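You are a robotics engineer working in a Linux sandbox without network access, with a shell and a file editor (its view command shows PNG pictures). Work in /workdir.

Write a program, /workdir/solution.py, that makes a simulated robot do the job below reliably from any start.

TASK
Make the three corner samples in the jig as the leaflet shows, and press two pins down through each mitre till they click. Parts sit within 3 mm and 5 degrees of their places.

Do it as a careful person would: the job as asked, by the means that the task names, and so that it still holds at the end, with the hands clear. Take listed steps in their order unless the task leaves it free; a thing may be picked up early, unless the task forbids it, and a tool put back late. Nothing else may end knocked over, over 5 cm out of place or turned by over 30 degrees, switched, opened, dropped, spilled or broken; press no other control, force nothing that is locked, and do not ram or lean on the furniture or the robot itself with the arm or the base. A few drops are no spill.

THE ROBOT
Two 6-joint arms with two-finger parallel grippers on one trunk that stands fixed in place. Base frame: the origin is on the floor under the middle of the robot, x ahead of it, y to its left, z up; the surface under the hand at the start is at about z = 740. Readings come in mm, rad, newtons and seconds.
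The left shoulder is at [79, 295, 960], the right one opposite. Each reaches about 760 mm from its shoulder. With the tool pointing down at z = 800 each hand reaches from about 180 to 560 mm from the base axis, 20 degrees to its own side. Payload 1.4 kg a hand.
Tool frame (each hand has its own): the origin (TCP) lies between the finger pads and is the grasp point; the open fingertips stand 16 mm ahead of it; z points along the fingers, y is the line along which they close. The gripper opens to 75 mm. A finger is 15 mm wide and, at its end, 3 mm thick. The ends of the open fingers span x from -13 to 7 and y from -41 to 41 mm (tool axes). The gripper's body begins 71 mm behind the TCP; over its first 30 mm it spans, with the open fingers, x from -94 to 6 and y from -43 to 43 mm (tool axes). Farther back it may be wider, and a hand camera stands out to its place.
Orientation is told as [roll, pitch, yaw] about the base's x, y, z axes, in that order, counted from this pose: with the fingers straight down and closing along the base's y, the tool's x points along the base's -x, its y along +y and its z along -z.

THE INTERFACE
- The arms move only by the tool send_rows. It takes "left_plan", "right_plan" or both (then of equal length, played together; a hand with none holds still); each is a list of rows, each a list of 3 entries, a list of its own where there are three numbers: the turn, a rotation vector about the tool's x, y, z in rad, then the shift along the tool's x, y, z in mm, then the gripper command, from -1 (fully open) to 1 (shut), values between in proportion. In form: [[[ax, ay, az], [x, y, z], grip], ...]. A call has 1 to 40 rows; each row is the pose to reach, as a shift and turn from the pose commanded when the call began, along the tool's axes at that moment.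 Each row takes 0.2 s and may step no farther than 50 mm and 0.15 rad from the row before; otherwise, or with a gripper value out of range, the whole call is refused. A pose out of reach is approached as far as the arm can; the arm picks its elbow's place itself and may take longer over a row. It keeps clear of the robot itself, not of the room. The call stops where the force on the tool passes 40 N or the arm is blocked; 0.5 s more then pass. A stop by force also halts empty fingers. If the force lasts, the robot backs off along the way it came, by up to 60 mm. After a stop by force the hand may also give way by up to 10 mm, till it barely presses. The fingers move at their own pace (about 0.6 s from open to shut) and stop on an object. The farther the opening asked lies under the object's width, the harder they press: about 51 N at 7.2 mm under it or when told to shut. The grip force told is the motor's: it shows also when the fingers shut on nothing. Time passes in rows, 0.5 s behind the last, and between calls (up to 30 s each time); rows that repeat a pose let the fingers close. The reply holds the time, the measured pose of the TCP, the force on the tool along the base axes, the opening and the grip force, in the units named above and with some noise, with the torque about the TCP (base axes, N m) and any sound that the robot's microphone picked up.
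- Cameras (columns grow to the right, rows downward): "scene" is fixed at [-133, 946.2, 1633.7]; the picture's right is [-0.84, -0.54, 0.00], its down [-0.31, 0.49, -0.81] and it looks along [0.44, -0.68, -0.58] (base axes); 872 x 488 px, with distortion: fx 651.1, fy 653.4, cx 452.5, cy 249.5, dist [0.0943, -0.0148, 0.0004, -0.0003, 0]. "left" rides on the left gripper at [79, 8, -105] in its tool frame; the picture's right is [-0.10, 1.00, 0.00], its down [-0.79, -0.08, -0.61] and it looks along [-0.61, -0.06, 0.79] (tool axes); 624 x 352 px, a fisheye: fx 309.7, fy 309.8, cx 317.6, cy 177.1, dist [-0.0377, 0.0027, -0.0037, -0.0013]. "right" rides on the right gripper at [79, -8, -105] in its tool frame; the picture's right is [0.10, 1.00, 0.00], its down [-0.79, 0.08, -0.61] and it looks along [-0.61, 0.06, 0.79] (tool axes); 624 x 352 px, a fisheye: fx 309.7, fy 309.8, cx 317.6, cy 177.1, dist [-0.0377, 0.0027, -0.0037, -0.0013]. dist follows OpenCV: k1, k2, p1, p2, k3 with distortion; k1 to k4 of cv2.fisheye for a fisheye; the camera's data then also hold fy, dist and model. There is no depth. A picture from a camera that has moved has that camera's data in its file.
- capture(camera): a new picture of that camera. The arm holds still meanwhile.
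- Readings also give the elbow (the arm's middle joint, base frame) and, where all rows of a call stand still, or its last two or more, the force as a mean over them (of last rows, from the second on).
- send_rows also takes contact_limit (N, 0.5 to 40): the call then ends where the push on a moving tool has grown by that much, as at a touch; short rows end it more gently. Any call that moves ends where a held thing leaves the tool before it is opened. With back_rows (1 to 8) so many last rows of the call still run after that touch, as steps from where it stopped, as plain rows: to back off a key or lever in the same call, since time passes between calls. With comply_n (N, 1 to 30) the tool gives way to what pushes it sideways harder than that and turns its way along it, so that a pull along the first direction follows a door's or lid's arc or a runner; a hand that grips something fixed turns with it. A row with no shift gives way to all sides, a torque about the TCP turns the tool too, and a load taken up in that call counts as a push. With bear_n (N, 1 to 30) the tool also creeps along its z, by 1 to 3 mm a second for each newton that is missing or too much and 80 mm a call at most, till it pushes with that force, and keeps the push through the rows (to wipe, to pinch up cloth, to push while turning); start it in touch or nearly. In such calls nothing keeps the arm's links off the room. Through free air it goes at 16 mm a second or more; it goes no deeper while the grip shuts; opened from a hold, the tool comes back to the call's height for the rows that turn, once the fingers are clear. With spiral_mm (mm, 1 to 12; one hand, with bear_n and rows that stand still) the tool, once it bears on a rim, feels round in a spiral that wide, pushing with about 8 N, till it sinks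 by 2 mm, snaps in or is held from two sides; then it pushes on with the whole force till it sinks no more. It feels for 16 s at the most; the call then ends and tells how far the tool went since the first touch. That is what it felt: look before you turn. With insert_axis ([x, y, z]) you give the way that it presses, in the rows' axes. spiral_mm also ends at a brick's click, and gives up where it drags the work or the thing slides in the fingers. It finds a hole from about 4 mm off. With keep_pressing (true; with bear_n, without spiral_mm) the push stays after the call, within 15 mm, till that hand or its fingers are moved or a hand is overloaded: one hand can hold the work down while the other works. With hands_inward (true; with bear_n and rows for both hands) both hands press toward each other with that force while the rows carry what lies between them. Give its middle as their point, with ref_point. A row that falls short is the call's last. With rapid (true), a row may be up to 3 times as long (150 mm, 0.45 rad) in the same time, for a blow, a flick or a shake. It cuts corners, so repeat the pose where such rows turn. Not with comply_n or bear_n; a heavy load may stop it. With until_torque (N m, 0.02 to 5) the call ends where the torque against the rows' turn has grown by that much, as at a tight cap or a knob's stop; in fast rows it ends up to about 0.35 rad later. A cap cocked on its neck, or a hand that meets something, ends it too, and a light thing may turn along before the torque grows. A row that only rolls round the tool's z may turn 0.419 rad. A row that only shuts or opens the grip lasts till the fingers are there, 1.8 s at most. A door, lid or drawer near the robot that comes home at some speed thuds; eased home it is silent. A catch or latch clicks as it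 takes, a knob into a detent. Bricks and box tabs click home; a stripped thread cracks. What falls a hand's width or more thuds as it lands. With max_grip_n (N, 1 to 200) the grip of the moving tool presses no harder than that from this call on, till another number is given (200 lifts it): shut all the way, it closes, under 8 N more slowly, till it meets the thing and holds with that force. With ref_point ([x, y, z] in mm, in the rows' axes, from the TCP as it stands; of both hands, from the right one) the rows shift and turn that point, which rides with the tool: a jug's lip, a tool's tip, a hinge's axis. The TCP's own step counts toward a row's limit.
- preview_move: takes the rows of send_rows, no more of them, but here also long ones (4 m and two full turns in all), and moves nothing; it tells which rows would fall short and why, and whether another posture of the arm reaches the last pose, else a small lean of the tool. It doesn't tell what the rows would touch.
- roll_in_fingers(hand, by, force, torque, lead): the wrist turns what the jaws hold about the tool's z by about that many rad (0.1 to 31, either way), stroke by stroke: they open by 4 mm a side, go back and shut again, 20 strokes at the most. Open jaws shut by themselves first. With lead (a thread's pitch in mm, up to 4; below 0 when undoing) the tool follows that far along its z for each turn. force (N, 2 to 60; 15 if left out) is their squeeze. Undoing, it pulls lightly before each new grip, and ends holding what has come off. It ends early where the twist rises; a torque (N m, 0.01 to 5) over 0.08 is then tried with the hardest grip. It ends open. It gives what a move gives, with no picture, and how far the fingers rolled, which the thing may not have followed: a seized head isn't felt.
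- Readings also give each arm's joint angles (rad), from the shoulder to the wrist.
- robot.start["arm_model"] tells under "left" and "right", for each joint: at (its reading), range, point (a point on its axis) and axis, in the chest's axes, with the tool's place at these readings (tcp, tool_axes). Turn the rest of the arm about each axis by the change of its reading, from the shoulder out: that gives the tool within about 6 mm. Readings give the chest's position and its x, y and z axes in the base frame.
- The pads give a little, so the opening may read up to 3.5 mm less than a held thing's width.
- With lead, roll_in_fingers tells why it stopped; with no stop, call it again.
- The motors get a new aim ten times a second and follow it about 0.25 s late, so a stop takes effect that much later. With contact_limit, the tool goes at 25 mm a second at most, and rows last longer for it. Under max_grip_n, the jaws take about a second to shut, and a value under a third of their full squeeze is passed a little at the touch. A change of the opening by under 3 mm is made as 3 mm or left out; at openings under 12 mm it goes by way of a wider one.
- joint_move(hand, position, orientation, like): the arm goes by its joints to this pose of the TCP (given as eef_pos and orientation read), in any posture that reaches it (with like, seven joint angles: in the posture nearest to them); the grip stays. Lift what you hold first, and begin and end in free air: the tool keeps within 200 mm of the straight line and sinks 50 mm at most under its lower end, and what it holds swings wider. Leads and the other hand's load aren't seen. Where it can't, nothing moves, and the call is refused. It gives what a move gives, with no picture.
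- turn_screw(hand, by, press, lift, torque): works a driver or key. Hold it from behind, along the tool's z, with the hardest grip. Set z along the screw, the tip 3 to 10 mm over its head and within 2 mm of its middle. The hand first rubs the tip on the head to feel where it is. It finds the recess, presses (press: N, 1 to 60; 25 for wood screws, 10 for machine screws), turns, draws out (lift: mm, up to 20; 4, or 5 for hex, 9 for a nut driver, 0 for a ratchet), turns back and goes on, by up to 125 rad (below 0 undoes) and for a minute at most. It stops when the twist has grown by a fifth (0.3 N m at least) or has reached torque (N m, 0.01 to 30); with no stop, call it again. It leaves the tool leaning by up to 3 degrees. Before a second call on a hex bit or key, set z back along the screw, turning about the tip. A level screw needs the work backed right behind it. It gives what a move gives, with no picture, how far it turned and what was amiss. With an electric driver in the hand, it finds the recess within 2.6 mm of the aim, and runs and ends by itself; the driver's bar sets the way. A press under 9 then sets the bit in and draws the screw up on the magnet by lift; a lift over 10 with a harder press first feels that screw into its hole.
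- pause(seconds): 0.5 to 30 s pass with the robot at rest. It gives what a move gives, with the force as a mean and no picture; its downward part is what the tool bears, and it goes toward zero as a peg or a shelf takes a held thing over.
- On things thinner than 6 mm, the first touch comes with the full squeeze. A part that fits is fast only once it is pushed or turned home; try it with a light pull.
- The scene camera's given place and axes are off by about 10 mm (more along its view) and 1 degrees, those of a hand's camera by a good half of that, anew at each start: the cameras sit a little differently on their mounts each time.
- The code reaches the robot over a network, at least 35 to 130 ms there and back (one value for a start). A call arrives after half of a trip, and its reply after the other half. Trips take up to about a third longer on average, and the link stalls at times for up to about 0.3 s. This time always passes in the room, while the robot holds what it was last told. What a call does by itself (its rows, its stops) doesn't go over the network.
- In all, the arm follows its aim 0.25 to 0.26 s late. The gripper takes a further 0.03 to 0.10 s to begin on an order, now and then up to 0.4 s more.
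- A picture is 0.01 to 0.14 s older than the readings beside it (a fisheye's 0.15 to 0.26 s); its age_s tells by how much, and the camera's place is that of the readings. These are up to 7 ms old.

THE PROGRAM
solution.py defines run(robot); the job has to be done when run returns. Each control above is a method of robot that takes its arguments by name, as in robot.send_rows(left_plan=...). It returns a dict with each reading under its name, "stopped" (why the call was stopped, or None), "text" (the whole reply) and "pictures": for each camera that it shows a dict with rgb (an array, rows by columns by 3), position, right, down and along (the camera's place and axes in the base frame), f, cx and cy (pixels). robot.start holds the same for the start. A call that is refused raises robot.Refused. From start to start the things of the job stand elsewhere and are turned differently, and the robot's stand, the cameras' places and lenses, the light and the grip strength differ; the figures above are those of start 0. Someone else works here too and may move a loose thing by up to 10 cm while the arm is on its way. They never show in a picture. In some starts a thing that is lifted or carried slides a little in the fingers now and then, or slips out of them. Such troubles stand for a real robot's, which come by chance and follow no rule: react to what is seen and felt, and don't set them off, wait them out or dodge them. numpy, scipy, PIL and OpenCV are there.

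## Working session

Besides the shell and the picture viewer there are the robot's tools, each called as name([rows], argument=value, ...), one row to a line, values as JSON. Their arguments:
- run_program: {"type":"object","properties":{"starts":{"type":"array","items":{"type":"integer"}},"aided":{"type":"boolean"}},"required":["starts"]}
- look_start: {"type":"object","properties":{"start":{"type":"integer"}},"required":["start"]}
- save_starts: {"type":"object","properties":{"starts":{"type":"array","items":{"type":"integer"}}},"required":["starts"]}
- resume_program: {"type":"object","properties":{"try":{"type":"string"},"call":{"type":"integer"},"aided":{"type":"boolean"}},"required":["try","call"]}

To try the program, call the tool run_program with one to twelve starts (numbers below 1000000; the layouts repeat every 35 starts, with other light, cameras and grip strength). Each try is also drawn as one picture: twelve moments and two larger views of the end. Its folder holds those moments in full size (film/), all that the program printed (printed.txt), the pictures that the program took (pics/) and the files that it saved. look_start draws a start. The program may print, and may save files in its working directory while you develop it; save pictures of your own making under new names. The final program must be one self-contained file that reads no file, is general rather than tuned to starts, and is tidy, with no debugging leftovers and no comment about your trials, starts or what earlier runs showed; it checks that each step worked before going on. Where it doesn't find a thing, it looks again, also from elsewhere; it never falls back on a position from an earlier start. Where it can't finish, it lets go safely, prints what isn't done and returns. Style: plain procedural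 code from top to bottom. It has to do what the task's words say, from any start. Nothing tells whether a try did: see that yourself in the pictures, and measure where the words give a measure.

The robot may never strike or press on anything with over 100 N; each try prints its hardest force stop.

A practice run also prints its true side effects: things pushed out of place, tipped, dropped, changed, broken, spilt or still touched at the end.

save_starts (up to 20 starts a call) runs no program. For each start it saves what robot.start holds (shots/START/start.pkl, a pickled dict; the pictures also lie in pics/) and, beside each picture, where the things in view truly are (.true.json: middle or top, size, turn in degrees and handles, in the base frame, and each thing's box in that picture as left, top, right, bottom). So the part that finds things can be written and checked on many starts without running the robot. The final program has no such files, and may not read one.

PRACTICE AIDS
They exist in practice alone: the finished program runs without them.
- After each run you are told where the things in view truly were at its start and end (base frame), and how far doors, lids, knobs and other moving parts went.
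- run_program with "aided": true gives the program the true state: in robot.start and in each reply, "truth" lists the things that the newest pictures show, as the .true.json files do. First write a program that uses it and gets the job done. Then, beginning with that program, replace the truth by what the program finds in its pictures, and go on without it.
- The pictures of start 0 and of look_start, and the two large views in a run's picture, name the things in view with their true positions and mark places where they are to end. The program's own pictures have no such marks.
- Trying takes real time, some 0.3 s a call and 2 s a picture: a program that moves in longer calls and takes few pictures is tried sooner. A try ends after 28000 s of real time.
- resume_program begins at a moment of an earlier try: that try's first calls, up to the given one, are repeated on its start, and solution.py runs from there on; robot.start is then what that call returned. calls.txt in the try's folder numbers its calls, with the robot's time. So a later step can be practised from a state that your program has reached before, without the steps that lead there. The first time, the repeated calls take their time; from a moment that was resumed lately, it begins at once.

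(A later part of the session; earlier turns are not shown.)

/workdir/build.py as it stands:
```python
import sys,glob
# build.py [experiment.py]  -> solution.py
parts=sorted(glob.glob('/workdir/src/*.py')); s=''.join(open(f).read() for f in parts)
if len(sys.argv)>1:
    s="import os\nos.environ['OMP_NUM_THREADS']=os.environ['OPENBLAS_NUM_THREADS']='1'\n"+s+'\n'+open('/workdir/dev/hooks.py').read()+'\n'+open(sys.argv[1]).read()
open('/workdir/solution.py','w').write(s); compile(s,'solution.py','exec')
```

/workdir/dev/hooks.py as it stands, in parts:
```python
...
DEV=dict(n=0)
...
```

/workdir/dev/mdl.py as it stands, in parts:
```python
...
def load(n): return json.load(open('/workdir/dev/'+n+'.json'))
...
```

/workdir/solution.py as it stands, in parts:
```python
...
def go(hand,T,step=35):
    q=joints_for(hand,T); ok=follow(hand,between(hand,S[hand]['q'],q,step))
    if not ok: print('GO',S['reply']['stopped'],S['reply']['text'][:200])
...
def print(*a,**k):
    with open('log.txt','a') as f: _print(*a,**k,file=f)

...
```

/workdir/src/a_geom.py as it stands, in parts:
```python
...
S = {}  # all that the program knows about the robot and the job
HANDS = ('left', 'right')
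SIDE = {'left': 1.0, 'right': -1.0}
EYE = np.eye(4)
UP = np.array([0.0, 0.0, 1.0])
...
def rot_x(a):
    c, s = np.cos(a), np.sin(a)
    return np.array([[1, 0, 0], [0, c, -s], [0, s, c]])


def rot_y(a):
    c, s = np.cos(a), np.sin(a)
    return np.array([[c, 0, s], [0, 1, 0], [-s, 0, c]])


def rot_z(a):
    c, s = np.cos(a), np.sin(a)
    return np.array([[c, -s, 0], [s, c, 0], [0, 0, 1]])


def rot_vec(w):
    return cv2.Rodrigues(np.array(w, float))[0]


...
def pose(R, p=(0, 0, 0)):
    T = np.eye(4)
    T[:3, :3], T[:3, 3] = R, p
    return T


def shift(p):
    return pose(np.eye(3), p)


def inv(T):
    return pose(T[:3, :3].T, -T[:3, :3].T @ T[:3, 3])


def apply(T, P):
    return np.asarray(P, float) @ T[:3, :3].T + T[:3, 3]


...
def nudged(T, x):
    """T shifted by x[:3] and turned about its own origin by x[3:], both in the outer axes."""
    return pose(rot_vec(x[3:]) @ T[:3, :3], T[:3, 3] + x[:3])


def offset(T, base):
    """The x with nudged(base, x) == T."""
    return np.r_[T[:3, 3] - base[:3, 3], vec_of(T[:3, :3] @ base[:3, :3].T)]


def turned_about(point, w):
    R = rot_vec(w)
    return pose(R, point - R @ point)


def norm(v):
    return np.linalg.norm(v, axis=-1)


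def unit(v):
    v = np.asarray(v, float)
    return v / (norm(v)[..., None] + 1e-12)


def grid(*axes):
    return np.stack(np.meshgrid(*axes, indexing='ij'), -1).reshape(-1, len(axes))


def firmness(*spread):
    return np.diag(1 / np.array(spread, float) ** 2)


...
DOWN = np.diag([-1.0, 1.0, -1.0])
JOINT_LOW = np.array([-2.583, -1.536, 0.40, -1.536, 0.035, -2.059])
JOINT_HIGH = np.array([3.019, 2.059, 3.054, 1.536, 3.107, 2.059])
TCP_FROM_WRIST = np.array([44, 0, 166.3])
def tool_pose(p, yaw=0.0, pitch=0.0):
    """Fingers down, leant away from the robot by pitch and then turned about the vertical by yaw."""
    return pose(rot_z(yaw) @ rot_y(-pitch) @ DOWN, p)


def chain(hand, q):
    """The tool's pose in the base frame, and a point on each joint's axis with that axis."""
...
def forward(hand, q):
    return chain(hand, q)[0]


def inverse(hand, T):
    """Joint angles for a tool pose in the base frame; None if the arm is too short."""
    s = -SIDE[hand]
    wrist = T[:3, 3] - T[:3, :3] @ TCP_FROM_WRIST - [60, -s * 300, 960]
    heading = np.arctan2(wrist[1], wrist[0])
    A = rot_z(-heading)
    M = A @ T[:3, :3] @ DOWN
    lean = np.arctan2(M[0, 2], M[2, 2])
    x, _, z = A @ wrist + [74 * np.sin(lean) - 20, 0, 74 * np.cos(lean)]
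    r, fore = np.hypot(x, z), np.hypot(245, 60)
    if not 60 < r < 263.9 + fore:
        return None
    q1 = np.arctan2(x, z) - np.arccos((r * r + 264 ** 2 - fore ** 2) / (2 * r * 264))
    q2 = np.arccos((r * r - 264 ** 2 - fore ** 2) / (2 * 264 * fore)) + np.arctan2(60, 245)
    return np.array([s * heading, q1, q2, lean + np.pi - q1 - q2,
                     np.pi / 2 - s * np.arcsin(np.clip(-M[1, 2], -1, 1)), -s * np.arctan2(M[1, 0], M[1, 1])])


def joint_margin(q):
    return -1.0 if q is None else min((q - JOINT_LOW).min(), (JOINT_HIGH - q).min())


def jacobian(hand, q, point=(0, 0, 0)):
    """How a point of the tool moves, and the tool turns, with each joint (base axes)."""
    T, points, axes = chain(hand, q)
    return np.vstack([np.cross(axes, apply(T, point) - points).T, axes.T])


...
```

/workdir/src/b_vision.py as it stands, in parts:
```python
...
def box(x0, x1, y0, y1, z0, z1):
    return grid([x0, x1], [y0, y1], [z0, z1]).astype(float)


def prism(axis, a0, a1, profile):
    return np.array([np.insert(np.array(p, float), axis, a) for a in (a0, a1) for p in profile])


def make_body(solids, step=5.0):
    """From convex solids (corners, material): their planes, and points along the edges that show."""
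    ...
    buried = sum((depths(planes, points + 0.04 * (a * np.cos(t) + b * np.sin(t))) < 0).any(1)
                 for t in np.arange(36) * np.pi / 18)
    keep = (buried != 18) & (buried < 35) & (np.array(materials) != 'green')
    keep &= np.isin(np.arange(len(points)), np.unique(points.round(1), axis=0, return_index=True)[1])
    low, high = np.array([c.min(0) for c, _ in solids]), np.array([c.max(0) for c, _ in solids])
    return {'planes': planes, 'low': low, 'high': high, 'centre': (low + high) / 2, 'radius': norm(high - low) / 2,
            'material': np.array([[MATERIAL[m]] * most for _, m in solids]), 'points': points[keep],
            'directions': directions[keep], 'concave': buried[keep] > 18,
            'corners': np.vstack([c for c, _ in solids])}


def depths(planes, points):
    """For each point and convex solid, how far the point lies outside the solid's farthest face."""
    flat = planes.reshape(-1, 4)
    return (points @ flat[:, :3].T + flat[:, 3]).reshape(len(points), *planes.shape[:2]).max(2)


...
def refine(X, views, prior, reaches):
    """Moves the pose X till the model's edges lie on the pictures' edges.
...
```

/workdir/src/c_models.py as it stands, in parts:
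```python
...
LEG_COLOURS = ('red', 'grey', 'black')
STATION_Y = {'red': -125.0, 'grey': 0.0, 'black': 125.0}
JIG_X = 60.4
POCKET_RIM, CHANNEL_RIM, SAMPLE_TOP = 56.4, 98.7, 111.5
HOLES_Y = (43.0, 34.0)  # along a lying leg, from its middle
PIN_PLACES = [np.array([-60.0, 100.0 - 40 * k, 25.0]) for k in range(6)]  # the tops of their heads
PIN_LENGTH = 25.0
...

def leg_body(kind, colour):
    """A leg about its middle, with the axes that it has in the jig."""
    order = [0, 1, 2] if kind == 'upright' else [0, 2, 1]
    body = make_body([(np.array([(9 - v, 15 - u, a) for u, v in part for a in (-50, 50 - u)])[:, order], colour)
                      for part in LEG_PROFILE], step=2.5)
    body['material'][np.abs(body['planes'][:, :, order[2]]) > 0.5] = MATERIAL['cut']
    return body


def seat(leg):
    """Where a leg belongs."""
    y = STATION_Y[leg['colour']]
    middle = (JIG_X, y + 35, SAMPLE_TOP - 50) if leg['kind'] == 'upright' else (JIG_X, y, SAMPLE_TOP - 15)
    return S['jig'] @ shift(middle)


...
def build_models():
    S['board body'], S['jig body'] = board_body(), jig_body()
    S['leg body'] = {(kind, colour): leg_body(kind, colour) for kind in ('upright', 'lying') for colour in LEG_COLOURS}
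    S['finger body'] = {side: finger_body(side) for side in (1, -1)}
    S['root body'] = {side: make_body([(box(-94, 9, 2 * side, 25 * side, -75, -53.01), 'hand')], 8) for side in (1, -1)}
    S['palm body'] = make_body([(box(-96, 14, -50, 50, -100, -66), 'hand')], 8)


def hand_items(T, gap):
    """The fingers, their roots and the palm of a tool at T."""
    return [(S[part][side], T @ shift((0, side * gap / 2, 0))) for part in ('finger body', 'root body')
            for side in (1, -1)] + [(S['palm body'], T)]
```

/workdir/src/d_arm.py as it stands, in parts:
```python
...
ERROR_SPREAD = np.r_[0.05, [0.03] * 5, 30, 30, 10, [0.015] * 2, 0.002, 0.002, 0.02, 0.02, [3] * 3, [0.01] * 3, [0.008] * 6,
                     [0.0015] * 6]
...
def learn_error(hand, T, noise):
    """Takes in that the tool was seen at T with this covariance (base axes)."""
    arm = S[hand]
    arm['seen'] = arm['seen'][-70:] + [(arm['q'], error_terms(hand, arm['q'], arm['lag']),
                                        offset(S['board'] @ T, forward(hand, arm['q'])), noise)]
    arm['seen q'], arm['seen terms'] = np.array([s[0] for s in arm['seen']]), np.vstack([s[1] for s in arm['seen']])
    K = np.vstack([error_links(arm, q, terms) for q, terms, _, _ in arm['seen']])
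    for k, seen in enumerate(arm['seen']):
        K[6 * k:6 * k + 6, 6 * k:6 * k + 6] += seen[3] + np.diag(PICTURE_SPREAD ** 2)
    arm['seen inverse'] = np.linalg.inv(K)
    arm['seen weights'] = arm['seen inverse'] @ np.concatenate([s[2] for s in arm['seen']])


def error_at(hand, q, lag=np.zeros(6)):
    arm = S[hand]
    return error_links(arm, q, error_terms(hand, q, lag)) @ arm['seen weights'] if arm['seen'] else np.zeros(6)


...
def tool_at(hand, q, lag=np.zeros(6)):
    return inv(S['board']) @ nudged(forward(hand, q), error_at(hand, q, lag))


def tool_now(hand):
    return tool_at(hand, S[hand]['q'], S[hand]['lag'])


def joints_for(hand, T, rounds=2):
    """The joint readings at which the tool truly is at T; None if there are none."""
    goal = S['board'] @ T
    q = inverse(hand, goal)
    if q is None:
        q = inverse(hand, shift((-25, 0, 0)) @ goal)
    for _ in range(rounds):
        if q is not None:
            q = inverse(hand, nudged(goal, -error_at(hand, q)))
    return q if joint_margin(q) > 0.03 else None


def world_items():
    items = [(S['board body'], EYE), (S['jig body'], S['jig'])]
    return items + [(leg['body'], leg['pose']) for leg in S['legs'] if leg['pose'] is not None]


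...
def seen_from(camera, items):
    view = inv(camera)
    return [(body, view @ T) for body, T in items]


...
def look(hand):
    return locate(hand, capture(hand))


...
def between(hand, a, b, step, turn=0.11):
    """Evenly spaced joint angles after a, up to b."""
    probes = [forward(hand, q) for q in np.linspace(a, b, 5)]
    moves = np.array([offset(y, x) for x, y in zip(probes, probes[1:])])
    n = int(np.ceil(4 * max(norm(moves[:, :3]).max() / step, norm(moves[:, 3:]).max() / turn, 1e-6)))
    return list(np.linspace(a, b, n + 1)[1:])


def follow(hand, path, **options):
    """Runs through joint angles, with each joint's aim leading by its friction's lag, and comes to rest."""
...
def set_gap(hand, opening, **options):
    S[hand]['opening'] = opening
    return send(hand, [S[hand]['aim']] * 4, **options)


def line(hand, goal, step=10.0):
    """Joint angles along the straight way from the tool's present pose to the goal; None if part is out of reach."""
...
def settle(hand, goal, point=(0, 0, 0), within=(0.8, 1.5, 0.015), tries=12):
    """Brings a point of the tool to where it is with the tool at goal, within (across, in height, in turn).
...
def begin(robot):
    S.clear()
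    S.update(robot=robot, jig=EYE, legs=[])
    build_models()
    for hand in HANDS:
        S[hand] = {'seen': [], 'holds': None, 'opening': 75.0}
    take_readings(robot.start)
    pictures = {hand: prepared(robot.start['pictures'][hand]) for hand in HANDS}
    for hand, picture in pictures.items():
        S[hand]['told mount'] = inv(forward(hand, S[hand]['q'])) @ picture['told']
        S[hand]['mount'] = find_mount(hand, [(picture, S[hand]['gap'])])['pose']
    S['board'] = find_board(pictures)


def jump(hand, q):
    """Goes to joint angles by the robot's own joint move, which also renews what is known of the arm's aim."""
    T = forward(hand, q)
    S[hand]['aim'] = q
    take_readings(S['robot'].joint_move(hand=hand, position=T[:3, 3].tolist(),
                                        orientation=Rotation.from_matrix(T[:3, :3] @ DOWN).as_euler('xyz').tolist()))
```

```bash
cd /workdir && python - <<'E'
import re
s=open('src/a_geom.py').read()
a=s.index('def inverse(hand, T):'); b=s.index('def jacobian(')
s=s[:a]+'''def inverse(hand, T):
    """Joint angles for tool poses in the base frame. Where the arm is too short, the elbow's is out of range."""
    s, M, fore = -SIDE[hand], T[..., :3, :3] @ DOWN, np.hypot(245, 60)
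    x, y, z = np.moveaxis(T[..., :3, 3] - T[..., :3, :3] @ TCP_FROM_WRIST - [60, -s * 300, 960], -1, 0)
    heading = np.arctan2(y, x)
    aside = np.cos(heading)[..., None] * M[..., 1, :] - np.sin(heading)[..., None] * M[..., 0, :]
    lean = np.arctan2(np.cos(heading) * M[..., 0, 2] + np.sin(heading) * M[..., 1, 2], M[..., 2, 2])
    x, z = np.hypot(x, y) + 74 * np.sin(lean) - 20, z + 74 * np.cos(lean)
    r = np.clip(np.hypot(x, z), 20, 263.999 + fore)
    q1 = np.arctan2(x, z) - np.arccos((r * r + 264 ** 2 - fore ** 2) / (2 * r * 264))
    q2 = np.arccos((r * r - 264 ** 2 - fore ** 2) / (2 * 264 * fore)) + np.arctan2(60, 245)
    return np.stack([s * heading, q1, q2, lean + np.pi - q1 - q2, np.pi / 2 + s * np.arcsin(aside[..., 2] * 0.999999),
                     -s * np.arctan2(aside[..., 0], aside[..., 1])], -1)


def joint_margins(q):
    return np.minimum(q - JOINT_LOW, JOINT_HIGH - q)


'''+s[b:]
open('src/a_geom.py','w').write(s)
s=open('src/d_arm.py').read()
a=s.index('def joints_for('); b=s.index('def world_items(')
s=s[:a]+'''def joints_for(hand, T):
    """The joint readings at which the tool truly is at T; None if there are none."""
    goal = S['board'] @ T
    q = inverse(hand, goal)
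    for _ in range(3 if q[2] < 0.9 else 2):
        q = inverse(hand, nudged(goal, -error_at(hand, q)))
    return q if joint_margins(q).min() > 0.03 else None


'''+s[b:]
open('src/d_arm.py','w').write(s)
s=open('src/b_vision.py').read()
s=s.replace("""            'corners': np.vstack([c for c, _ in solids])}""","""            'corners': np.array([c[np.arange(12) % len(c)] for c, _ in solids]),
            'frame': np.vstack([points[keep]] + [c for c, _ in solids])}""")
open('src/b_vision.py','w').write(s)
s=open('src/c_models.py').read()
s=s.replace("""def leg_body(kind, colour):
    \"\"\"A leg about its middle, with the axes that it has in the jig.\"\"\"
    order = [0, 1, 2] if kind == 'upright' else [0, 2, 1]
""","""def leg_body(kind, colour):
    \"\"\"A leg about its middle, with the axes that it has in the jig.\"\"\"
    order = LEG_AXES[kind]
""")
s=s.replace("""JIG_X = 60.4
""","""LEG_AXES = {'upright': [0, 1, 2], 'lying': [0, 2, 1]}  # the axes along its thickness, its width and its length
JIG_X = 60.4
""")
s=s.replace("""    S['palm body'] = make_body([(box(-96, 14, -50, 50, -100, -66), 'hand')], 8)
""","""    S['palm body'] = make_body([(box(-96, 14, -50, 50, -100, -66), 'hand')], 8)
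    S['pin body'] = make_body([(box(-2, 2, -2, 2, -PIN_LENGTH, 0), 'hand')])
    S['housing body'] = make_body([(box(*sides), 'hand') for sides in (
        (-99, 14, -52, 52, -104, -53), (-81, -7, -37, 37, -205, -104), (14, 65, -16, 16, -122, -94),
        (61, 105, -26, 26, -134, -88))], 12)
    S['shelf body'] = make_body([(box(-200, 150, -420, 420, 600, 905), 'hand')], 12)
    S['room body'] = make_body([(box(-215, 700, -900, 900, -60, -9), 'green'), (box(-215, 0, 495, 680, -9, 25), 'green'),
                                (prism(1, -220, 220, [(225, -9), (430, -9), (430, 256), (350, 256)]), 'wood')], 12)
    S['grasps'] = {kind: leg_grasps(kind) for kind in LEG_AXES}
""")
open('src/c_models.py','w').write(s)
E
cat > src/e_plan.py <<'E'


# ---------------------------------------------------------------- keeping clear of things

def obstacles(without=None):
    """All that stands in the room, in one set of solids."""
    items = [(S['board body'], EYE), (S['jig body'], S['jig']), (S['room body'], EYE), (S['shelf body'], inv(S['board']))]
    items += [(leg['body'], leg['pose']) for leg in S['legs'] if leg['pose'] is not None and leg is not without]
    items += [(S['pin body'], shift(top)) for top in S['pins'] if top is not None]
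    corners = np.vstack([apply(T, body['corners']) for body, T in items])
    return {'planes': np.vstack([body['planes'][:, np.arange(7) % body['planes'].shape[1]] @ inv(T) for body, T in items]),
            'low': corners.min(1), 'high': corners.max(1), 'frame': np.vstack([apply(T, body['frame']) for body, T in items])}


def clearance(world, items, far=10.0):
    """The least distance between the items and the world's solids, up to far."""
    least = far
    for body, T in items:
        points = apply(T, body['frame'])
        low, high = points.min(0) - far, points.max(0) + far
        near = ((world['high'] > low) & (world['low'] < high)).all(1)
        if near.any():
            others = world['frame'][world['frame'][:, 2] > low[2]]
            others = others[((others > low) & (others < high)).all(1)]
            least = min(least, depths(world['planes'][near], points).min(),
                        depths(body['planes'], apply(inv(T), others)).min(initial=far))
    return least


def hand_solids(T, gap):
    return hand_items(T, gap)[:2] + [(S['housing body'], T)]


def arm_clearance(world, hand, q):
    joints = apply(inv(S['board']), chain(hand, q)[1])
    return depths(world['planes'], np.vstack([np.linspace(joints[2], joints[3], 5), joints[4]])).min() - 50


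def raised(hand, q, height):
    """Joint angles with the tool so much higher, and as much nearer as that takes."""
    T = forward(hand, q)
    inward = unit([60 - T[0, 3], 300 * SIDE[hand] - T[1, 3], 0])
    for pull in range(0, 200, 15):
        higher = inverse(hand, shift(height * UP + pull * inward) @ T)
        if joint_margins(higher).min() > 0.02:
            return higher
    return q - [0, height / 450, 0, 0, 0, 0]


def route(hand, goal):
    """Joint angles from here to the goal, low but clear of all that is known."""
    arm, world = S[hand], obstacles()

    def room(q):
        T = tool_at(hand, q)
        held = [(arm['holds']['body'], T @ arm['grasp'])] if arm['holds'] else []
        return min(clearance(world, hand_solids(T, arm['gap']) + held, 30), arm_clearance(world, hand, q))

    ends = [(forward(hand, q)[:3, 3], room(q)) for q in (arm['q'], goal)]
    best = -np.inf, None
    for rise, fall in sorted(grid(*[[0, 40, 90, 160]] * 2).tolist(), key=sum):
        corners = [arm['q'], raised(hand, arm['q'], rise), raised(hand, goal, fall), goal]
        path = [q for a, b in zip(corners, corners[1:]) for q in between(hand, a, b, 22, 0.12)]
        spare = np.inf
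        for q in path:
            place = forward(hand, q)[:3, 3]
            spare = min(spare, room(q) - min([28] + [0.7 * free - 1 + 0.12 * norm(place - end) for end, free in ends]))
            if spare < min(best[0], 0):
                break
        if spare > best[0]:
            best = spare, path
        if spare >= 0:
            break
    return best[1]


# ---------------------------------------------------------------- choosing grasps

PAD = np.array([0.5, 0.0, 11.0])  # the point of the pads that is set on a leg
BACK_OFF = shift((0, 0, -45))
MOVE_COST = 3.0


def leg_grasps(kind):
    """Tool poses in a leg's frame, with the width that is gripped and a cost."""
    thick, wide, long = np.eye(3)[LEG_AXES[kind]]
    spots = [(thick, wide, w * wide + a * long, 17.8, 0.15 * (w > 5) + (a / 70) ** 2)
             for w in (9, 2) for a in range(-40, 31, 10) if a < 26 + w]
    spots += [(wide, thick, t * thick + a * long, 29.8, 0.3 + (a / 70) ** 2) for t in (-2, 2) for a in (-35, -20, -5, 10)]
    corners = S['leg body'][kind, 'red']['corners'].reshape(-1, 3)
    grasps = []
    for closing, other, spot, width, cost in spots:
        for angle in np.radians(np.arange(0, 360, 10)):
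            z = np.cos(angle) * long + np.sin(angle) * other
            if ((corners - spot) @ z).min() > -56:
                for y in (closing, -closing):
                    R = np.column_stack([np.cross(y, z), y, z])
                    grasps.append((pose(R, spot - R @ PAD), width, cost))
    return dict(zip(('pose', 'width', 'cost'), map(np.array, zip(*grasps))))


def posture_cost(q):
    """Grows as the arm stretches out, the wrist rolls aside or a joint nears its stop."""
    tight = np.maximum(0.35 - joint_margins(q), 0) / 0.25
    return (tight ** 2).sum(-1) + np.maximum(1.15 - q[..., 2], 0) ** 2 * 1.5 + 0.4 * (q[..., 4] - np.pi / 2) ** 2


def tools_at(place, grasps):
    """The tool's poses for grasps of a leg at a place; a skew turns each about its pads."""
    T = place['pose'] @ grasps
    pads = T[..., :3, :3] @ PAD + T[..., :3, 3]
    T[..., :3, :3] = place.get('skew', np.eye(3)) @ T[..., :3, :3]
    T[..., :3, 3] = pads - T[..., :3, :3] @ PAD
    return T


def rough_costs(place, grasps):
    """For each hand and grasp at a place: a cost by lean and posture, endless where it clearly cannot be had."""
    T = tools_at(place, grasps['pose'])
    costs = np.full((2, len(T)), np.inf, np.float32)
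    lowest = (T[:, 2, :3] @ S['housing body']['corners'][:, :8].reshape(-1, 3).T).min(1) + T[:, 2, 3]
    tips = T[:, 2, 3] + 16 * T[:, 2, 2] - 6 * np.abs(T[:, 2, 0]) - np.abs(T[:, 2, 1]) * (grasps['width'] / 2 + 5)
    usable = np.nonzero((T[:, 2, 2] < 0.05) & (np.abs(T[:, 2, 1]) < 0.8) & (np.minimum(lowest, tips) > place['floor']))[0]
    lean = np.arccos(np.clip(-T[usable, 2, 2], -1, 1))
    for k, hand in enumerate(HANDS):
        q = inverse(hand, S[hand]['stand'] @ T[usable])
        cost = place['cost'] + grasps['cost'][usable] + 0.7 * lean ** 2 + posture_cost(q) + 0.25
        costs[k, usable] = np.where(joint_margins(q).min(1) > -0.05, cost, np.inf)
    return costs.ravel()


def true_cost(world, leg, place, hand, T, width):
    """What posture and nearness to things add at this tool pose; endless if the tool cannot come, grip and go."""
    way = [joints_for(hand, shift(step) @ T) for step in place['way']] + [joints_for(hand, T @ BACK_OFF)]
    q = joints_for(hand, T)
    if q is None or any(other is None for other in way) or arm_clearance(world, hand, q) < 0:
        return np.inf
    opening = width + place['spread']
    poses = [(T @ shift((0, 0, -back)), opening) for back in (0, 15, 30, 45)] + [(T, width)]
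    free = 10.0
    for tool, gap in poses + [(shift(step) @ T, width) for step in place['way']]:
        free = min(free, clearance(world, hand_solids(tool, gap)))
        if free < 1.0:
            return np.inf
    return max(map(posture_cost, way + [q])) - posture_cost(inverse(hand, S[hand]['stand'] @ T)) + (max(7 - free, 0) / 5) ** 2


def seat_places(leg):
    """Ways to leave a leg in its seat: all the way down, or let go early where the fingers or the reach call for it."""
    if leg['kind'] == 'upright':
        return [{'pose': shift(lift * UP) @ seat(leg), 'cost': 0.03 * lift, 'spread': 9, 'floor': POCKET_RIM,
                 'way': [(0, 3, 52 - lift), (-40, 8, 58 - lift)], 'seat': True} for lift in (0, 8, 16, 24, 30)]
    ways = [(0, 0, 0, 0), (0, 0, 3, 0.2), (0, 0, 6, 0.5), (10, -0.3, 9, 1.5), (20, -1.5, 12, 3), (30, -3, 13, 5)]
    return [{'pose': seat(leg) @ pose(rot_y(-np.radians(tilt)), (x, 0, lift)), 'cost': cost, 'spread': 9, 'floor': CHANNEL_RIM,
             'way': [(0, 1.5, 22 - lift), (-30, 1.5, 30 - lift)], 'seat': True} for tilt, x, lift, cost in ways]


def start_places(leg, skewed):
    """The leg where it is. Jaws that come askew straighten it as they shut, which lets the arm reach farther."""
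    long = leg['pose'][:3, LEG_AXES[leg['kind']][2]]
    skews = grid([0, 0.25, -0.25, 0.5, -0.5] if abs(long[2]) < 0.5 else [0], [0, 0.3, -0.3, 0.55, -0.55])
    return [{'pose': leg['pose'], 'skew': rot_z(yaw) @ rot_vec(long * roll), 'cost': (2 + 8 * np.hypot(roll, yaw)) * bool(roll or yaw),
             'spread': 14 + 30 * np.hypot(roll, yaw), 'floor': -9, 'way': [(0, 0, 25)]} for roll, yaw in (skews if skewed else skews[:1])]


def resting_places(leg, world):
    """Free places on the board where the leg can be set down to be gripped anew: on its square end, or as it lies."""
    standing = np.eye(3) if leg['kind'] == 'upright' else rot_x(np.pi / 2)
    R = leg['pose'][:3, :3]
    up = np.eye(3)[np.abs(R[2]).argmax()] * np.sign(R[2, np.abs(R[2]).argmax()])
    level = rot_vec(unit(np.cross(R @ up, UP)) * np.arccos(np.clip(R[2] @ up, -1, 1))) @ R
    places = []
    for R in [standing] + [level] * int(standing[2] @ up < 0.5):
        height = -(leg['body']['frame'] @ R[2]).min()
        for x, y in np.vstack([grid([-120], np.arange(-240, 241, 60)), grid([-30, 50], [-245, 240])]):
            for yaw in np.radians(np.arange(0, 360, 30)):
                T = pose(rot_z(yaw) @ R, (x, y, height))
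                if clearance(world, [(leg['body'], shift((0, 0, 8)) @ T)], 8) > 7:
                    places.append({'pose': T, 'cost': 0.0, 'spread': 14, 'floor': 0, 'way': [(0, 0, 25)]})
    return places


def cheapest_moves(costs, starts, goals):
    """The cheapest chain of (place, grasp, next place) from the first rows of costs to the next ones, by way of the rest."""
    ahead = np.full(len(costs), np.inf, np.float32)
    ahead[starts:starts + goals] = 0
    layers = []
    for _ in range(1 if len(costs) == starts + goals else 4):
        carry = costs + ahead[:, None]
        total = costs + carry.min(0) + MOVE_COST
        layers.append((carry, total))
        ahead = total.min(1)
        first = ahead[:starts].copy()
        ahead[:starts], ahead[starts:starts + goals] = np.inf, 0
        if first.min() < MOVE_COST * (len(layers) + 1) + 2:
            break
    place, moves = first.argmin(), []
    for carry, total in layers[::-1]:
        if not starts <= place < starts + goals:
            grasp = total[place].argmin()
            moves.append((place, grasp, carry[:, grasp].argmin()))
            place = moves[-1][2]
    return first.min(), moves


def plan_move(leg):
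    """The next move that brings the leg toward its seat: hand, grasp, width, from where and to where. None if none does."""
    grasps, world, seats = S['grasps'][leg['kind']], obstacles(leg), seat_places(leg)
    count, found = len(grasps['cost']), None
    for skewed, by_rests in ((False, False), (False, True), (True, True)):
        starts = start_places(leg, skewed)
        places = starts + seats + (resting_places(leg, world) if by_rests else [])
        costs = np.array([rough_costs(place, grasps) for place in places])
        columns = np.nonzero(np.isfinite(costs).sum(0) > 1)[0]
        costs, checked = costs[:, columns], set()
        while len(columns):
            total, moves = cheapest_moves(costs, len(starts), len(seats))
            unchecked = {(place, grasp) for a, grasp, b in moves for place in (a, b)} - checked
            if total == np.inf or not unchecked:
                break
            for place, grasp in unchecked:
                k, g = divmod(columns[grasp], count)
                T = tools_at(places[place], grasps['pose'][g])
                costs[place, grasp] += true_cost(world, leg, places[place], HANDS[k], T, grasps['width'][g]) - 0.25
            checked |= unchecked
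        if len(columns) and total < np.inf:
            k, g = divmod(columns[moves[0][1]], count)
            found = {'hand': HANDS[k], 'grasp': grasps['pose'][g], 'width': grasps['width'][g], 'from': places[moves[0][0]],
                     'to': places[moves[0][2]], 'cost': total, 'moves': len(moves), 'checked': len(checked)}
            if total < 2 * MOVE_COST + 2.5 or by_rests:
                break
    return found
E
sed -i "s/S.update(robot=robot, jig=EYE, legs=\[\])/S.update(robot=robot, jig=EYE, legs=[], pins=list(PIN_PLACES))/" src/d_arm.py
cat > dev/truth.py <<'E'
import json,pickle
def truth_legs(things,board):
    """leg dicts from a truth list (colours by order, fallen legs guessed)"""
    legs=[]; n={'upright':0,'lying':0}
    for t in things:
        if 'sample leg' not in t['name']: continue
        kind=t['name'].split()[0]; colour=('black','grey','red')[n[kind]%3]; n[kind]+=1
        R=rot_z(np.radians(t['yaw']+90))
        if t['tilt']>5: R=R@rot_y(np.radians(t['tilt']))
        T=inv(board)@pose(R,t['centre'])
        legs.append({'kind':kind,'colour':colour,'body':S['leg body'][kind,colour],'pose':T})
    return legs
def truth_board(things):
    t=[t for t in things if 'job board' in t['name']][0]
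    return pose(rot_z(np.radians(t['yaw']+90)),(t['centre'][0],t['centre'][1],749))
def all_truth(s):
    out=json.load(open(f'/workdir/shots/{s}/pics/000_scene.true.json'))['things']
    for c in ('left','right'):
        for t in json.load(open(f'/workdir/shots/{s}/pics/000_{c}.true.json'))['things']:
            if not any(u['name']==t['name'] and u['centre']==t['centre'] for u in out): out.append(t)
    return out
E
cat > t20.py <<'E'
import sys,time
from solution import *
exec(open('dev/truth.py').read())
np.set_printoptions(precision=1,suppress=True,linewidth=200)
build_models()
for s in map(int,sys.argv[1:]):
    th=all_truth(s); S.update(jig=EYE,pins=list(PIN_PLACES),board=truth_board(th)); S['legs']=truth_legs(th,S['board'])
    for h in HANDS: S[h]={'seen':[],'holds':None,'stand':S['board']}
    out=[]
    for kind in ('upright','lying'):
        for leg in sorted([l for l in S['legs'] if l['kind']==kind],key=lambda l:LEG_COLOURS.index(l['colour'])):
            t=time.time(); m=plan_move(leg); t=time.time()-t
            if m is None: out.append('NONE(%.0fs)'%t)
            else:
                out.append('%s%d/%.1f%s(%d,%.0fs)'%(m['hand'][0],m['moves'],m['cost'],'S' if m['from']['cost'] else '',m['checked'],t))
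            leg['pose']=seat(leg)
    print(s,S['board'][:2,3],' '.join(out),flush=True)
E
python build.py && timeout 550 python t20.py 32 5 0 13 12
```

```text
32 [380.  18.] l2/6.2(41,0s) l2/7.0(110,0s) l1/4.1(65,0s) r1/4.0(18,0s) r1/4.4(23,0s) r1/6.9(30,0s)
5 [430.  68.] l1/4.3(5,0s) l1/4.0(36,0s) l1/3.2(6,0s) r1/4.8(17,0s) l1/4.6(6,0s) l1/3.8(3,0s)
0 [480.  68.] l1/5.8(85,0s) l1/4.1(8,0s) l1/3.5(3,0s) r1/5.0(23,0s) r2/7.8(19,0s) r2/7.9(175,1s)
13 [ 530. -182.] l2/8.8(64,0s) l2/9.3(64,0s) l1/8.5(48,0s) r1/7.3(60,0s) r1/5.4(28,0s) r3/17.4(28,0s)
12 [580. -32.] r1/6.1(30,0s) l2/10.7(24,0s) l1/6.1(33,0s) r1/6.8(30,0s) r1/8.4(14,0s) r2/18.2S(234,1s)
```

```bash
cd /workdir && time timeout 550 python t20.py $(seq 0 34)
```

```text
0 [480.  68.] l1/5.8(85,0s) l1/4.1(8,0s) l1/3.5(3,0s) r1/5.0(23,0s) r2/7.8(19,0s) r2/7.9(175,1s)
1 [480. -82.] r1/4.8(148,0s) l2/8.3(60,0s) l1/3.6(2,0s) r1/4.8(117,0s) r1/5.7(44,0s) r1/8.5(62,0s)
2 [430. -82.] l2/6.4(11,0s) r1/3.8(9,0s) NONE(1s) r1/6.3(187,0s) r1/4.5(40,0s) NONE(1s)
3 [ 530. -132.] l2/9.0(68,0s) l2/10.2(58,0s) l2/8.9(76,0s) r1/5.3(18,0s) r1/5.2(20,0s) r1/6.6(4,0s)
4 [530.  68.] l2/9.0(88,0s) l2/8.7(88,0s) l2/9.9(75,0s) r1/11.7S(4,1s) l1/5.5(6,0s) r2/10.6(34,0s)
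5 [430.  68.] l1/4.3(5,0s) l1/4.0(36,0s) l1/3.2(6,0s) r1/4.8(17,0s) l1/4.6(6,0s) l1/3.8(3,0s)
6 [530.  18.] l2/9.2(65,0s) l2/10.3(50,0s) l1/5.6(72,0s) r1/5.5(12,0s) l1/8.3(20,0s) l1/5.9(2,0s)
7 [480.  18.] l2/10.1(167,0s) l2/8.7(56,0s) l1/3.4(8,0s) r1/4.5(25,0s) r1/5.7(30,0s) NONE(6s)
8 [480.  68.] l1/5.7(43,0s) l1/5.1(59,0s) l1/4.2(72,0s) r3/15.1(36,0s) r2/8.5(97,1s) l1/7.1(5,0s)
9 [480. -82.] r1/5.5(140,0s) l2/7.8(118,0s) l1/3.7(2,0s) r1/9.4S(196,1s) r2/8.1(23,0s) l1/6.1(11,0s)
10 [480.  68.] l1/5.5(53,0s) l1/5.6(71,0s) l1/3.7(39,0s) l2/16.2S(908,3s) l1/5.9(29,0s) r2/8.4(234,1s)
11 [530. -32.] l2/8.8(52,0s) l1/6.1(38,0s) l2/8.6(135,0s) r1/5.1(20,0s) r1/6.0(2,0s) r2/12.0(33,0s)
12 [580. -32.] r1/6.1(30,0s) l2/10.7(24,0s) l1/6.1(33,0s) r1/6.8(30,0s) r1/8.4(14,0s) r2/18.2S(234,1s)
13 [ 530. -182.] l2/8.8(64,0s) l2/9.3(64,0s) l1/8.5(48,0s) r1/7.3(60,0s) r1/5.4(28,0s) r3/17.4(28,0s)
14 [580.  68.] l2/9.4(18,0s) l2/11.2(30,0s) l1/6.1(39,0s) r1/7.4(10,0s) r2/10.9(56,1s) l1/6.6(44,0s)
15 [380. -32.] l1/4.8(21,0s) l1/4.3(51,0s) l1/3.3(2,0s) r3/13.5(31,0s) r1/5.5(75,0s) r1/5.5(29,0s)
16 [530.  68.] l1/6.3(37,0s) l2/8.8(106,0s) l1/5.6(66,0s) l1/8.4(14,0s) r2/9.8(80,0s) r2/15.2S(64,1s)
17 [430. -32.] l1/5.8(71,0s) l1/4.0(7,0s) l1/4.0(48,0s) r1/4.0(15,0s) r1/5.3(16,0s) r2/7.6(38,0s)
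18 [530.  18.] l2/15.6S(100,1s) l1/5.9(52,0s) l2/8.6(78,0s) r1/5.8(2,0s) r1/8.2(18,0s) r2/10.6(34,0s)
19 [380. -82.] r1/4.2(41,0s) l1/5.6(76,0s) l1/3.9(43,0s) r2/13.7(134,1s) r1/4.6(14,0s) l1/4.2(25,0s)
20 [530. -32.] l2/8.8(52,0s) l1/6.2(32,0s) l2/9.6(99,0s) r1/10.1S(38,1s) r1/6.0(2,0s) r2/8.6(12,0s)
21 [ 480. -132.] l2/7.4(192,1s) r1/5.6(62,0s) l2/11.4(54,0s) r1/4.8(152,0s) r1/4.7(53,0s) r3/23.5S(108,1s)
22 [480. -82.] l2/7.6(186,1s) l1/5.2(42,0s) l1/3.6(2,0s) r1/4.8(205,0s) r3/14.7(109,0s) r1/6.0(8,0s)
23 [ 380. -132.] r1/4.0(38,0s) l1/4.1(3,0s) l1/5.3(141,0s) r1/3.7(5,0s) r1/3.8(3,0s) r1/4.2(33,0s)
24 [430. -32.] l1/5.8(85,0s) l1/5.6(70,0s) l1/5.0(48,0s) r1/4.0(15,0s) r1/4.9(56,0s) r1/5.5(13,0s)
25 [380.  18.] r1/3.8(13,0s) l1/3.9(24,0s) l2/12.1(57,0s) r1/5.2(111,0s) r2/7.5(112,1s) r1/6.7(22,0s)
26 [430.  18.] l2/7.0(13,0s) l1/4.4(76,0s) l1/3.1(4,0s) r3/14.5(116,0s) r1/4.7(11,0s) r1/6.2(7,0s)
27 [430. -32.] l2/6.4(24,0s) l2/7.2(48,0s) l1/4.3(15,0s) r3/17.0(86,0s) r1/5.2(15,0s) r1/5.3(15,0s)
28 [380.  18.] l1/4.1(13,0s) l1/5.1(70,0s) l1/3.9(46,0s) r1/4.4(18,0s) r2/7.6(194,1s) l1/5.7(127,0s)
29 [530.  68.] l1/6.1(71,0s) l1/5.7(50,0s) l2/9.5(69,0s) r1/7.6(30,0s) r2/9.7(8,0s) r2/8.4(38,0s)
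30 [ 430. -132.] r1/6.5(29,0s) l1/4.6(6,0s) l1/4.0(17,0s) r1/4.0(39,0s) r1/4.1(21,0s) r1/5.5(49,0s)
31 [530. -82.] l2/12.8(69,0s) NONE(0s) l1/5.8(50,0s) NONE(7s) r1/5.6(10,0s) r2/9.9(4,0s)
32 [380.  18.] l2/6.2(41,0s) l2/7.0(110,0s) l1/4.1(65,0s) r1/4.0(18,0s) r1/4.4(23,0s) r1/6.9(30,0s)
33 [480. -32.] r1/5.9(30,0s) l1/5.5(125,0s) l1/4.5(25,0s) r1/5.8(37,0s) r1/5.1(12,0s) r1/7.6(36,0s)
34 [530. -32.] l2/9.6(62,0s) l2/15.0S(164,1s) l2/9.5(60,0s) r1/5.7(8,0s) r1/7.4(36,0s) r3/15.7(53,0s)
real	0m57.956s
user	0m58.386s
sys	0m0.145s
```

```bash
cd /workdir && python - <<'E'
s=open('src/d_arm.py').read()
s=s.replace("""    arm['seen weights'] = arm['seen inverse'] @ np.concatenate([s[2] for s in arm['seen']])
""","""    arm['seen weights'] = arm['seen inverse'] @ np.concatenate([s[2] for s in arm['seen']])
    arm['stand'] = shift(-(arm['seen weights'] @ arm['seen terms'] * ERROR_SPREAD)[6:9]) @ S['board']
""")
open('src/d_arm.py','w').write(s)
E
cat > src/g_legs.py <<'E'


# ---------------------------------------------------------------- handling the legs

def move_to(hand, T):
    q = joints_for(hand, T)
    return q is not None and follow(hand, route(hand, q))


def slide_to(hand, T, step=10.0):
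    path = line(hand, T, step)
    return path is not None and follow(hand, path)


def park(hand):
    q = inverse(hand, tool_pose((250, 430 * SIDE[hand], 1020), 0.5 * SIDE[hand]))
    if np.abs(q - S[hand]['q']).max() > 0.1:
        follow(hand, route(hand, q))


def fit_leg(leg, T, pictures, spread, reaches):
    """Refines a leg's pose T in located pictures; spread is its doubt along and about the board's axes."""
    others = [item for item in world_items() if item[0] is not leg['body']]
    backdrops = [seen_from(picture['pose'], others) + picture['own'] for picture in pictures]
    axes = np.kron(np.eye(2), T[:3, :3])

    def views(X):
        return [(picture, seen_from(picture['pose'], [(leg['body'], X)]) + backdrop, (0,))
                for picture, backdrop in zip(pictures, backdrops)]

    return refine(T, views, axes.T @ firmness(*spread) @ axes, reaches)


def fit_grasp(hand, picture):
    """Measures how the held leg sits in the fingers. Tells whether it was seen there."""
    arm = S[hand]
    backdrop = seen_from(picture['pose'], world_items()) + seen_from(arm['mount'], hand_items(EYE, arm['gap']))
    axes = np.kron(np.eye(2), arm['grasp'][:3, :3])

    def views(grasp):
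        return [(picture, seen_from(arm['mount'], [(arm['holds']['body'], grasp)]) + backdrop, (0,))]

    fit = refine(arm['grasp'], views, axes.T @ firmness(2, 0.4, 2, 0.01, 0.04, 0.01) @ axes, (10, 5, 3))
    print('  grasp fit %.2f %d' % (fit['score'], fit['due']), offset(fit['pose'], arm['grasp']) * [1, 1, 1, 1e3, 1e3, 1e3])
    if fit['score'] > 0.3:
        arm['grasp'] = fit['pose']
    return fit['score'] > 0.3


def between_pads(grasp):
    """A leg's pose in the tool's frame, once the pads have squared and centred it."""
    k = np.abs(grasp[1, :3]).argmax()
    grasp = turned_about(PAD, np.cross(grasp[:3, k] * np.sign(grasp[1, k]), (0, 1, 0))) @ grasp
    return shift((0, -grasp[1, 3], 0)) @ grasp


def pick(leg, move):
    hand, arm = move['hand'], S[move['hand']]
    arm['opening'] = move['width'] + move['from']['spread']
    T = tools_at(move['from'], move['grasp'])
    move_to(hand, T @ BACK_OFF)
    for _ in range(2):
        fit = fit_leg(leg, leg['pose'], [look(hand)], (3, 3, 0.3, 0.01, 0.01, 0.08), (12, 6, 3))
        print('  leg fit %.2f %d' % (fit['score'], fit['due']), offset(fit['pose'], leg['pose']) * [1, 1, 1, 1e3, 1e3, 1e3])
        if fit['score'] < 0.3:
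            return False
        leg['pose'] = fit['pose']
        T = tools_at(dict(move['from'], pose=leg['pose']), move['grasp'])
        slide_to(hand, T @ shift((0, 0, -14)))
    slide_to(hand, T)
    print('  settle', settle(hand, T, PAD, (1.5, 1.2, 0.03), 6), offset(tool_now(hand), T))
    grasp = inv(tool_now(hand)) @ leg['pose']
    set_gap(hand, 0.0)
    print('  gap', arm['gap'], arm['squeeze'])
    if abs(arm['gap'] - move['width'] + 1) > 3.5:
        return False
    arm['holds'], arm['grasp'], leg['pose'] = leg, between_pads(grasp), None
    slide_to(hand, shift(25 * UP) @ T)
    return fit_grasp(hand, look(hand))


def carry_to(hand, T, within=None):
    """Takes the held leg straight to a pose."""
    arm = S[hand]
    goal = T @ inv(arm['grasp'])
    slide_to(hand, goal)
    if within:
        r = settle(hand, goal, apply(arm['grasp'], (0, 0, -45 * (arm['holds']['kind'] == 'upright'))), within, 8)
        print('  settle', r, offset(tool_now(hand) @ arm['grasp'], T) * [1, 1, 1, 1e3, 1e3, 1e3])


def let_go(hand, opening):
    arm = S[hand]
    leg, T = arm['holds'], tool_now(hand)
    set_gap(hand, opening)
    leg['pose'], arm['holds'] = T @ arm['grasp'], None
    slide_to(hand, T @ BACK_OFF)


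def put(leg, move):
    hand, arm, place = move['hand'], S[move['hand']], move['to']
    way = [shift(step) @ place['pose'] for step in place['way'][::-1]]
    move_to(hand, way[0] @ inv(arm['grasp']))
    fit_grasp(hand, look(hand))
    if 'seat' in place:
        carry_to(hand, way[1])
        fit_grasp(hand, look(hand))
        above = shift((0, 1.0, place['way'][0][2] - 4)) @ place['pose']
        carry_to(hand, above, (0.8, 1.5, 0.015))
    else:
        carry_to(hand, shift(5 * UP) @ place['pose'], (3, 1.5, 0.015))
    carry_to(hand, shift(-1.5 * UP) @ place['pose'])
    print('  down', offset(tool_now(hand) @ arm['grasp'], place['pose']) * [1, 1, 1, 1e3, 1e3, 1e3], arm['force'], arm['lag'] * 1e3)
    fit_grasp(hand, look(hand))
    let_go(hand, move['width'] + place['spread'])
    fit = fit_leg(leg, seat(leg) if 'seat' in place else leg['pose'], [look(hand)], (3, 3, 3, 0.05, 0.05, 0.05), (12, 6, 3))
    print('  put fit %.2f %d' % (fit['score'], fit['due']), offset(fit['pose'], seat(leg) if 'seat' in place else place['pose']) * [1, 1, 1, 1e3, 1e3, 1e3])
    leg['pose'] = fit['pose']
    return 'seat' in place
E
cat > exp/e4.py <<'E'
exec(open('/workdir/dev/truth.py').read())
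def survey0():
    for h in HANDS:
        s=SIDE[h]; jump(h,inverse(h,tool_pose((250,430*s,1020),0.5*s)))
    for h in HANDS:
        s=SIDE[h]
        by=S['board'][1,3]
        for p,yaw,pt in (((-130,250*s,230),0,0),((-100,150*s,210),-0.8*s,0.3),((-60,330*s,200),0.6*s,0.3),((-130,60*s,190),-0.3*s,0.3)):
            q=joints_for(h,tool_pose(p,yaw,pt))
            if q is not None: follow(h,between(h,S[h]['q'],q,35)); look(h)
        park(h)
def run(robot):
    begin(robot); th=list(robot.start['truth']); S['legs']=truth_legs(th,truth_board(th)); print([(l['kind'],l['colour'],l['pose'][:3,3]) for l in S['legs']])
    survey0(); DEV['v']=0
    for kind in ('upright','lying'):
        for colour in LEG_COLOURS:
            leg=[l for l in S['legs'] if l['kind']==kind and l['colour']==colour][0]
            for k in range(3):
                m=plan_move(leg)
                if m is None: print('no plan'); break
                T=tools_at(m['from'],m['grasp']); G=tools_at(m['to'],m['grasp'])
                print(kind,colour,m['hand'],m['moves'],'%.1f'%m['cost'],m['width'],'from',T[:3,3],T[:3,2],'to',G[:3,3],G[:3,2],'pic',DEV['n'],'t',S['reply']['clock'])
                park('left' if m['hand']=='right' else 'right')
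                if not pick(leg,m): print('pick failed'); return
                if put(leg,m): break
    for h in HANDS: park(h)
    pickle.dump({k:v for k,v in S.items() if k not in('robot','reply')},open('S.pkl','wb'))
E
python build.py exp/e4.py; cat L
```

```text
#!/bin/bash
# L [run prefix] : log of a run (default: the last)
d=$(ls -d /workdir/runs/${1}* | tail -1); cat $d/log.txt; tail -n 12 $d/printed.txt
```

run_program(starts=[5], aided=true)

```text
start 5: the program ran to its end; ended at 236 s after 164 calls; force stops 0; side effects: none; picture: runs/013_start5/film.png
truly, at the start (base frame, mm): upright sample leg middle [391.0, 330.0, 799.0], turned -85.0 degrees; lying sample leg middle [287.0, -26.0, 764.0], turned 120.0 degrees; upright sample leg middle [267.0, 296.0, 799.0], turned 176.0 degrees; lying sample leg middle [280.0, 125.0, 764.0], turned 142.0 degrees; upright sample leg middle [330.0, 487.0, 799.0], turned -54.0 degrees; lying sample leg middle [297.0, -124.0, 764.0], turned -6.0 degrees; corner sample job board middle [430.0, 68.0, 757.0], turned -90.0 degrees; pinning jig middle [490.0, 68.0, 798.0], turned -90.0 degrees; keepsake button middle [283.0, 588.0, 750.0], turned -90.0 degrees; peg holder middle [283.0, 648.0, 744.0], turned -90.0 degrees
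truly, at the end (base frame, mm): upright sample leg middle [489.0, 228.0, 811.0], turned -90.0 degrees; lying sample leg middle [490.0, 193.0, 846.0], turned -90.0 degrees; upright sample leg middle [490.0, 103.0, 811.0], turned -90.0 degrees; lying sample leg middle [490.0, 68.0, 846.0], turned -90.0 degrees; upright sample leg middle [490.0, -22.0, 811.0], turned -90.0 degrees; lying sample leg middle [490.0, -57.0, 846.0], turned -90.0 degrees; corner pin middle [370.0, 168.0, 761.0], turned -90.0 degrees; corner pin middle [370.0, 128.0, 761.0], turned -90.0 degrees; corner pin middle [370.0, 88.0, 761.0], turned -90.0 degrees; corner pin middle [370.0, 48.0, 761.0], turned -90.0 degrees; corner pin middle [370.0, 8.0, 761.0], turned -90.0 degrees; keepsake button middle [283.0, 588.0, 750.0], turned -90.0 degrees; peg holder middle [283.0, 648.0, 744.0], turned -90.0 degrees
```

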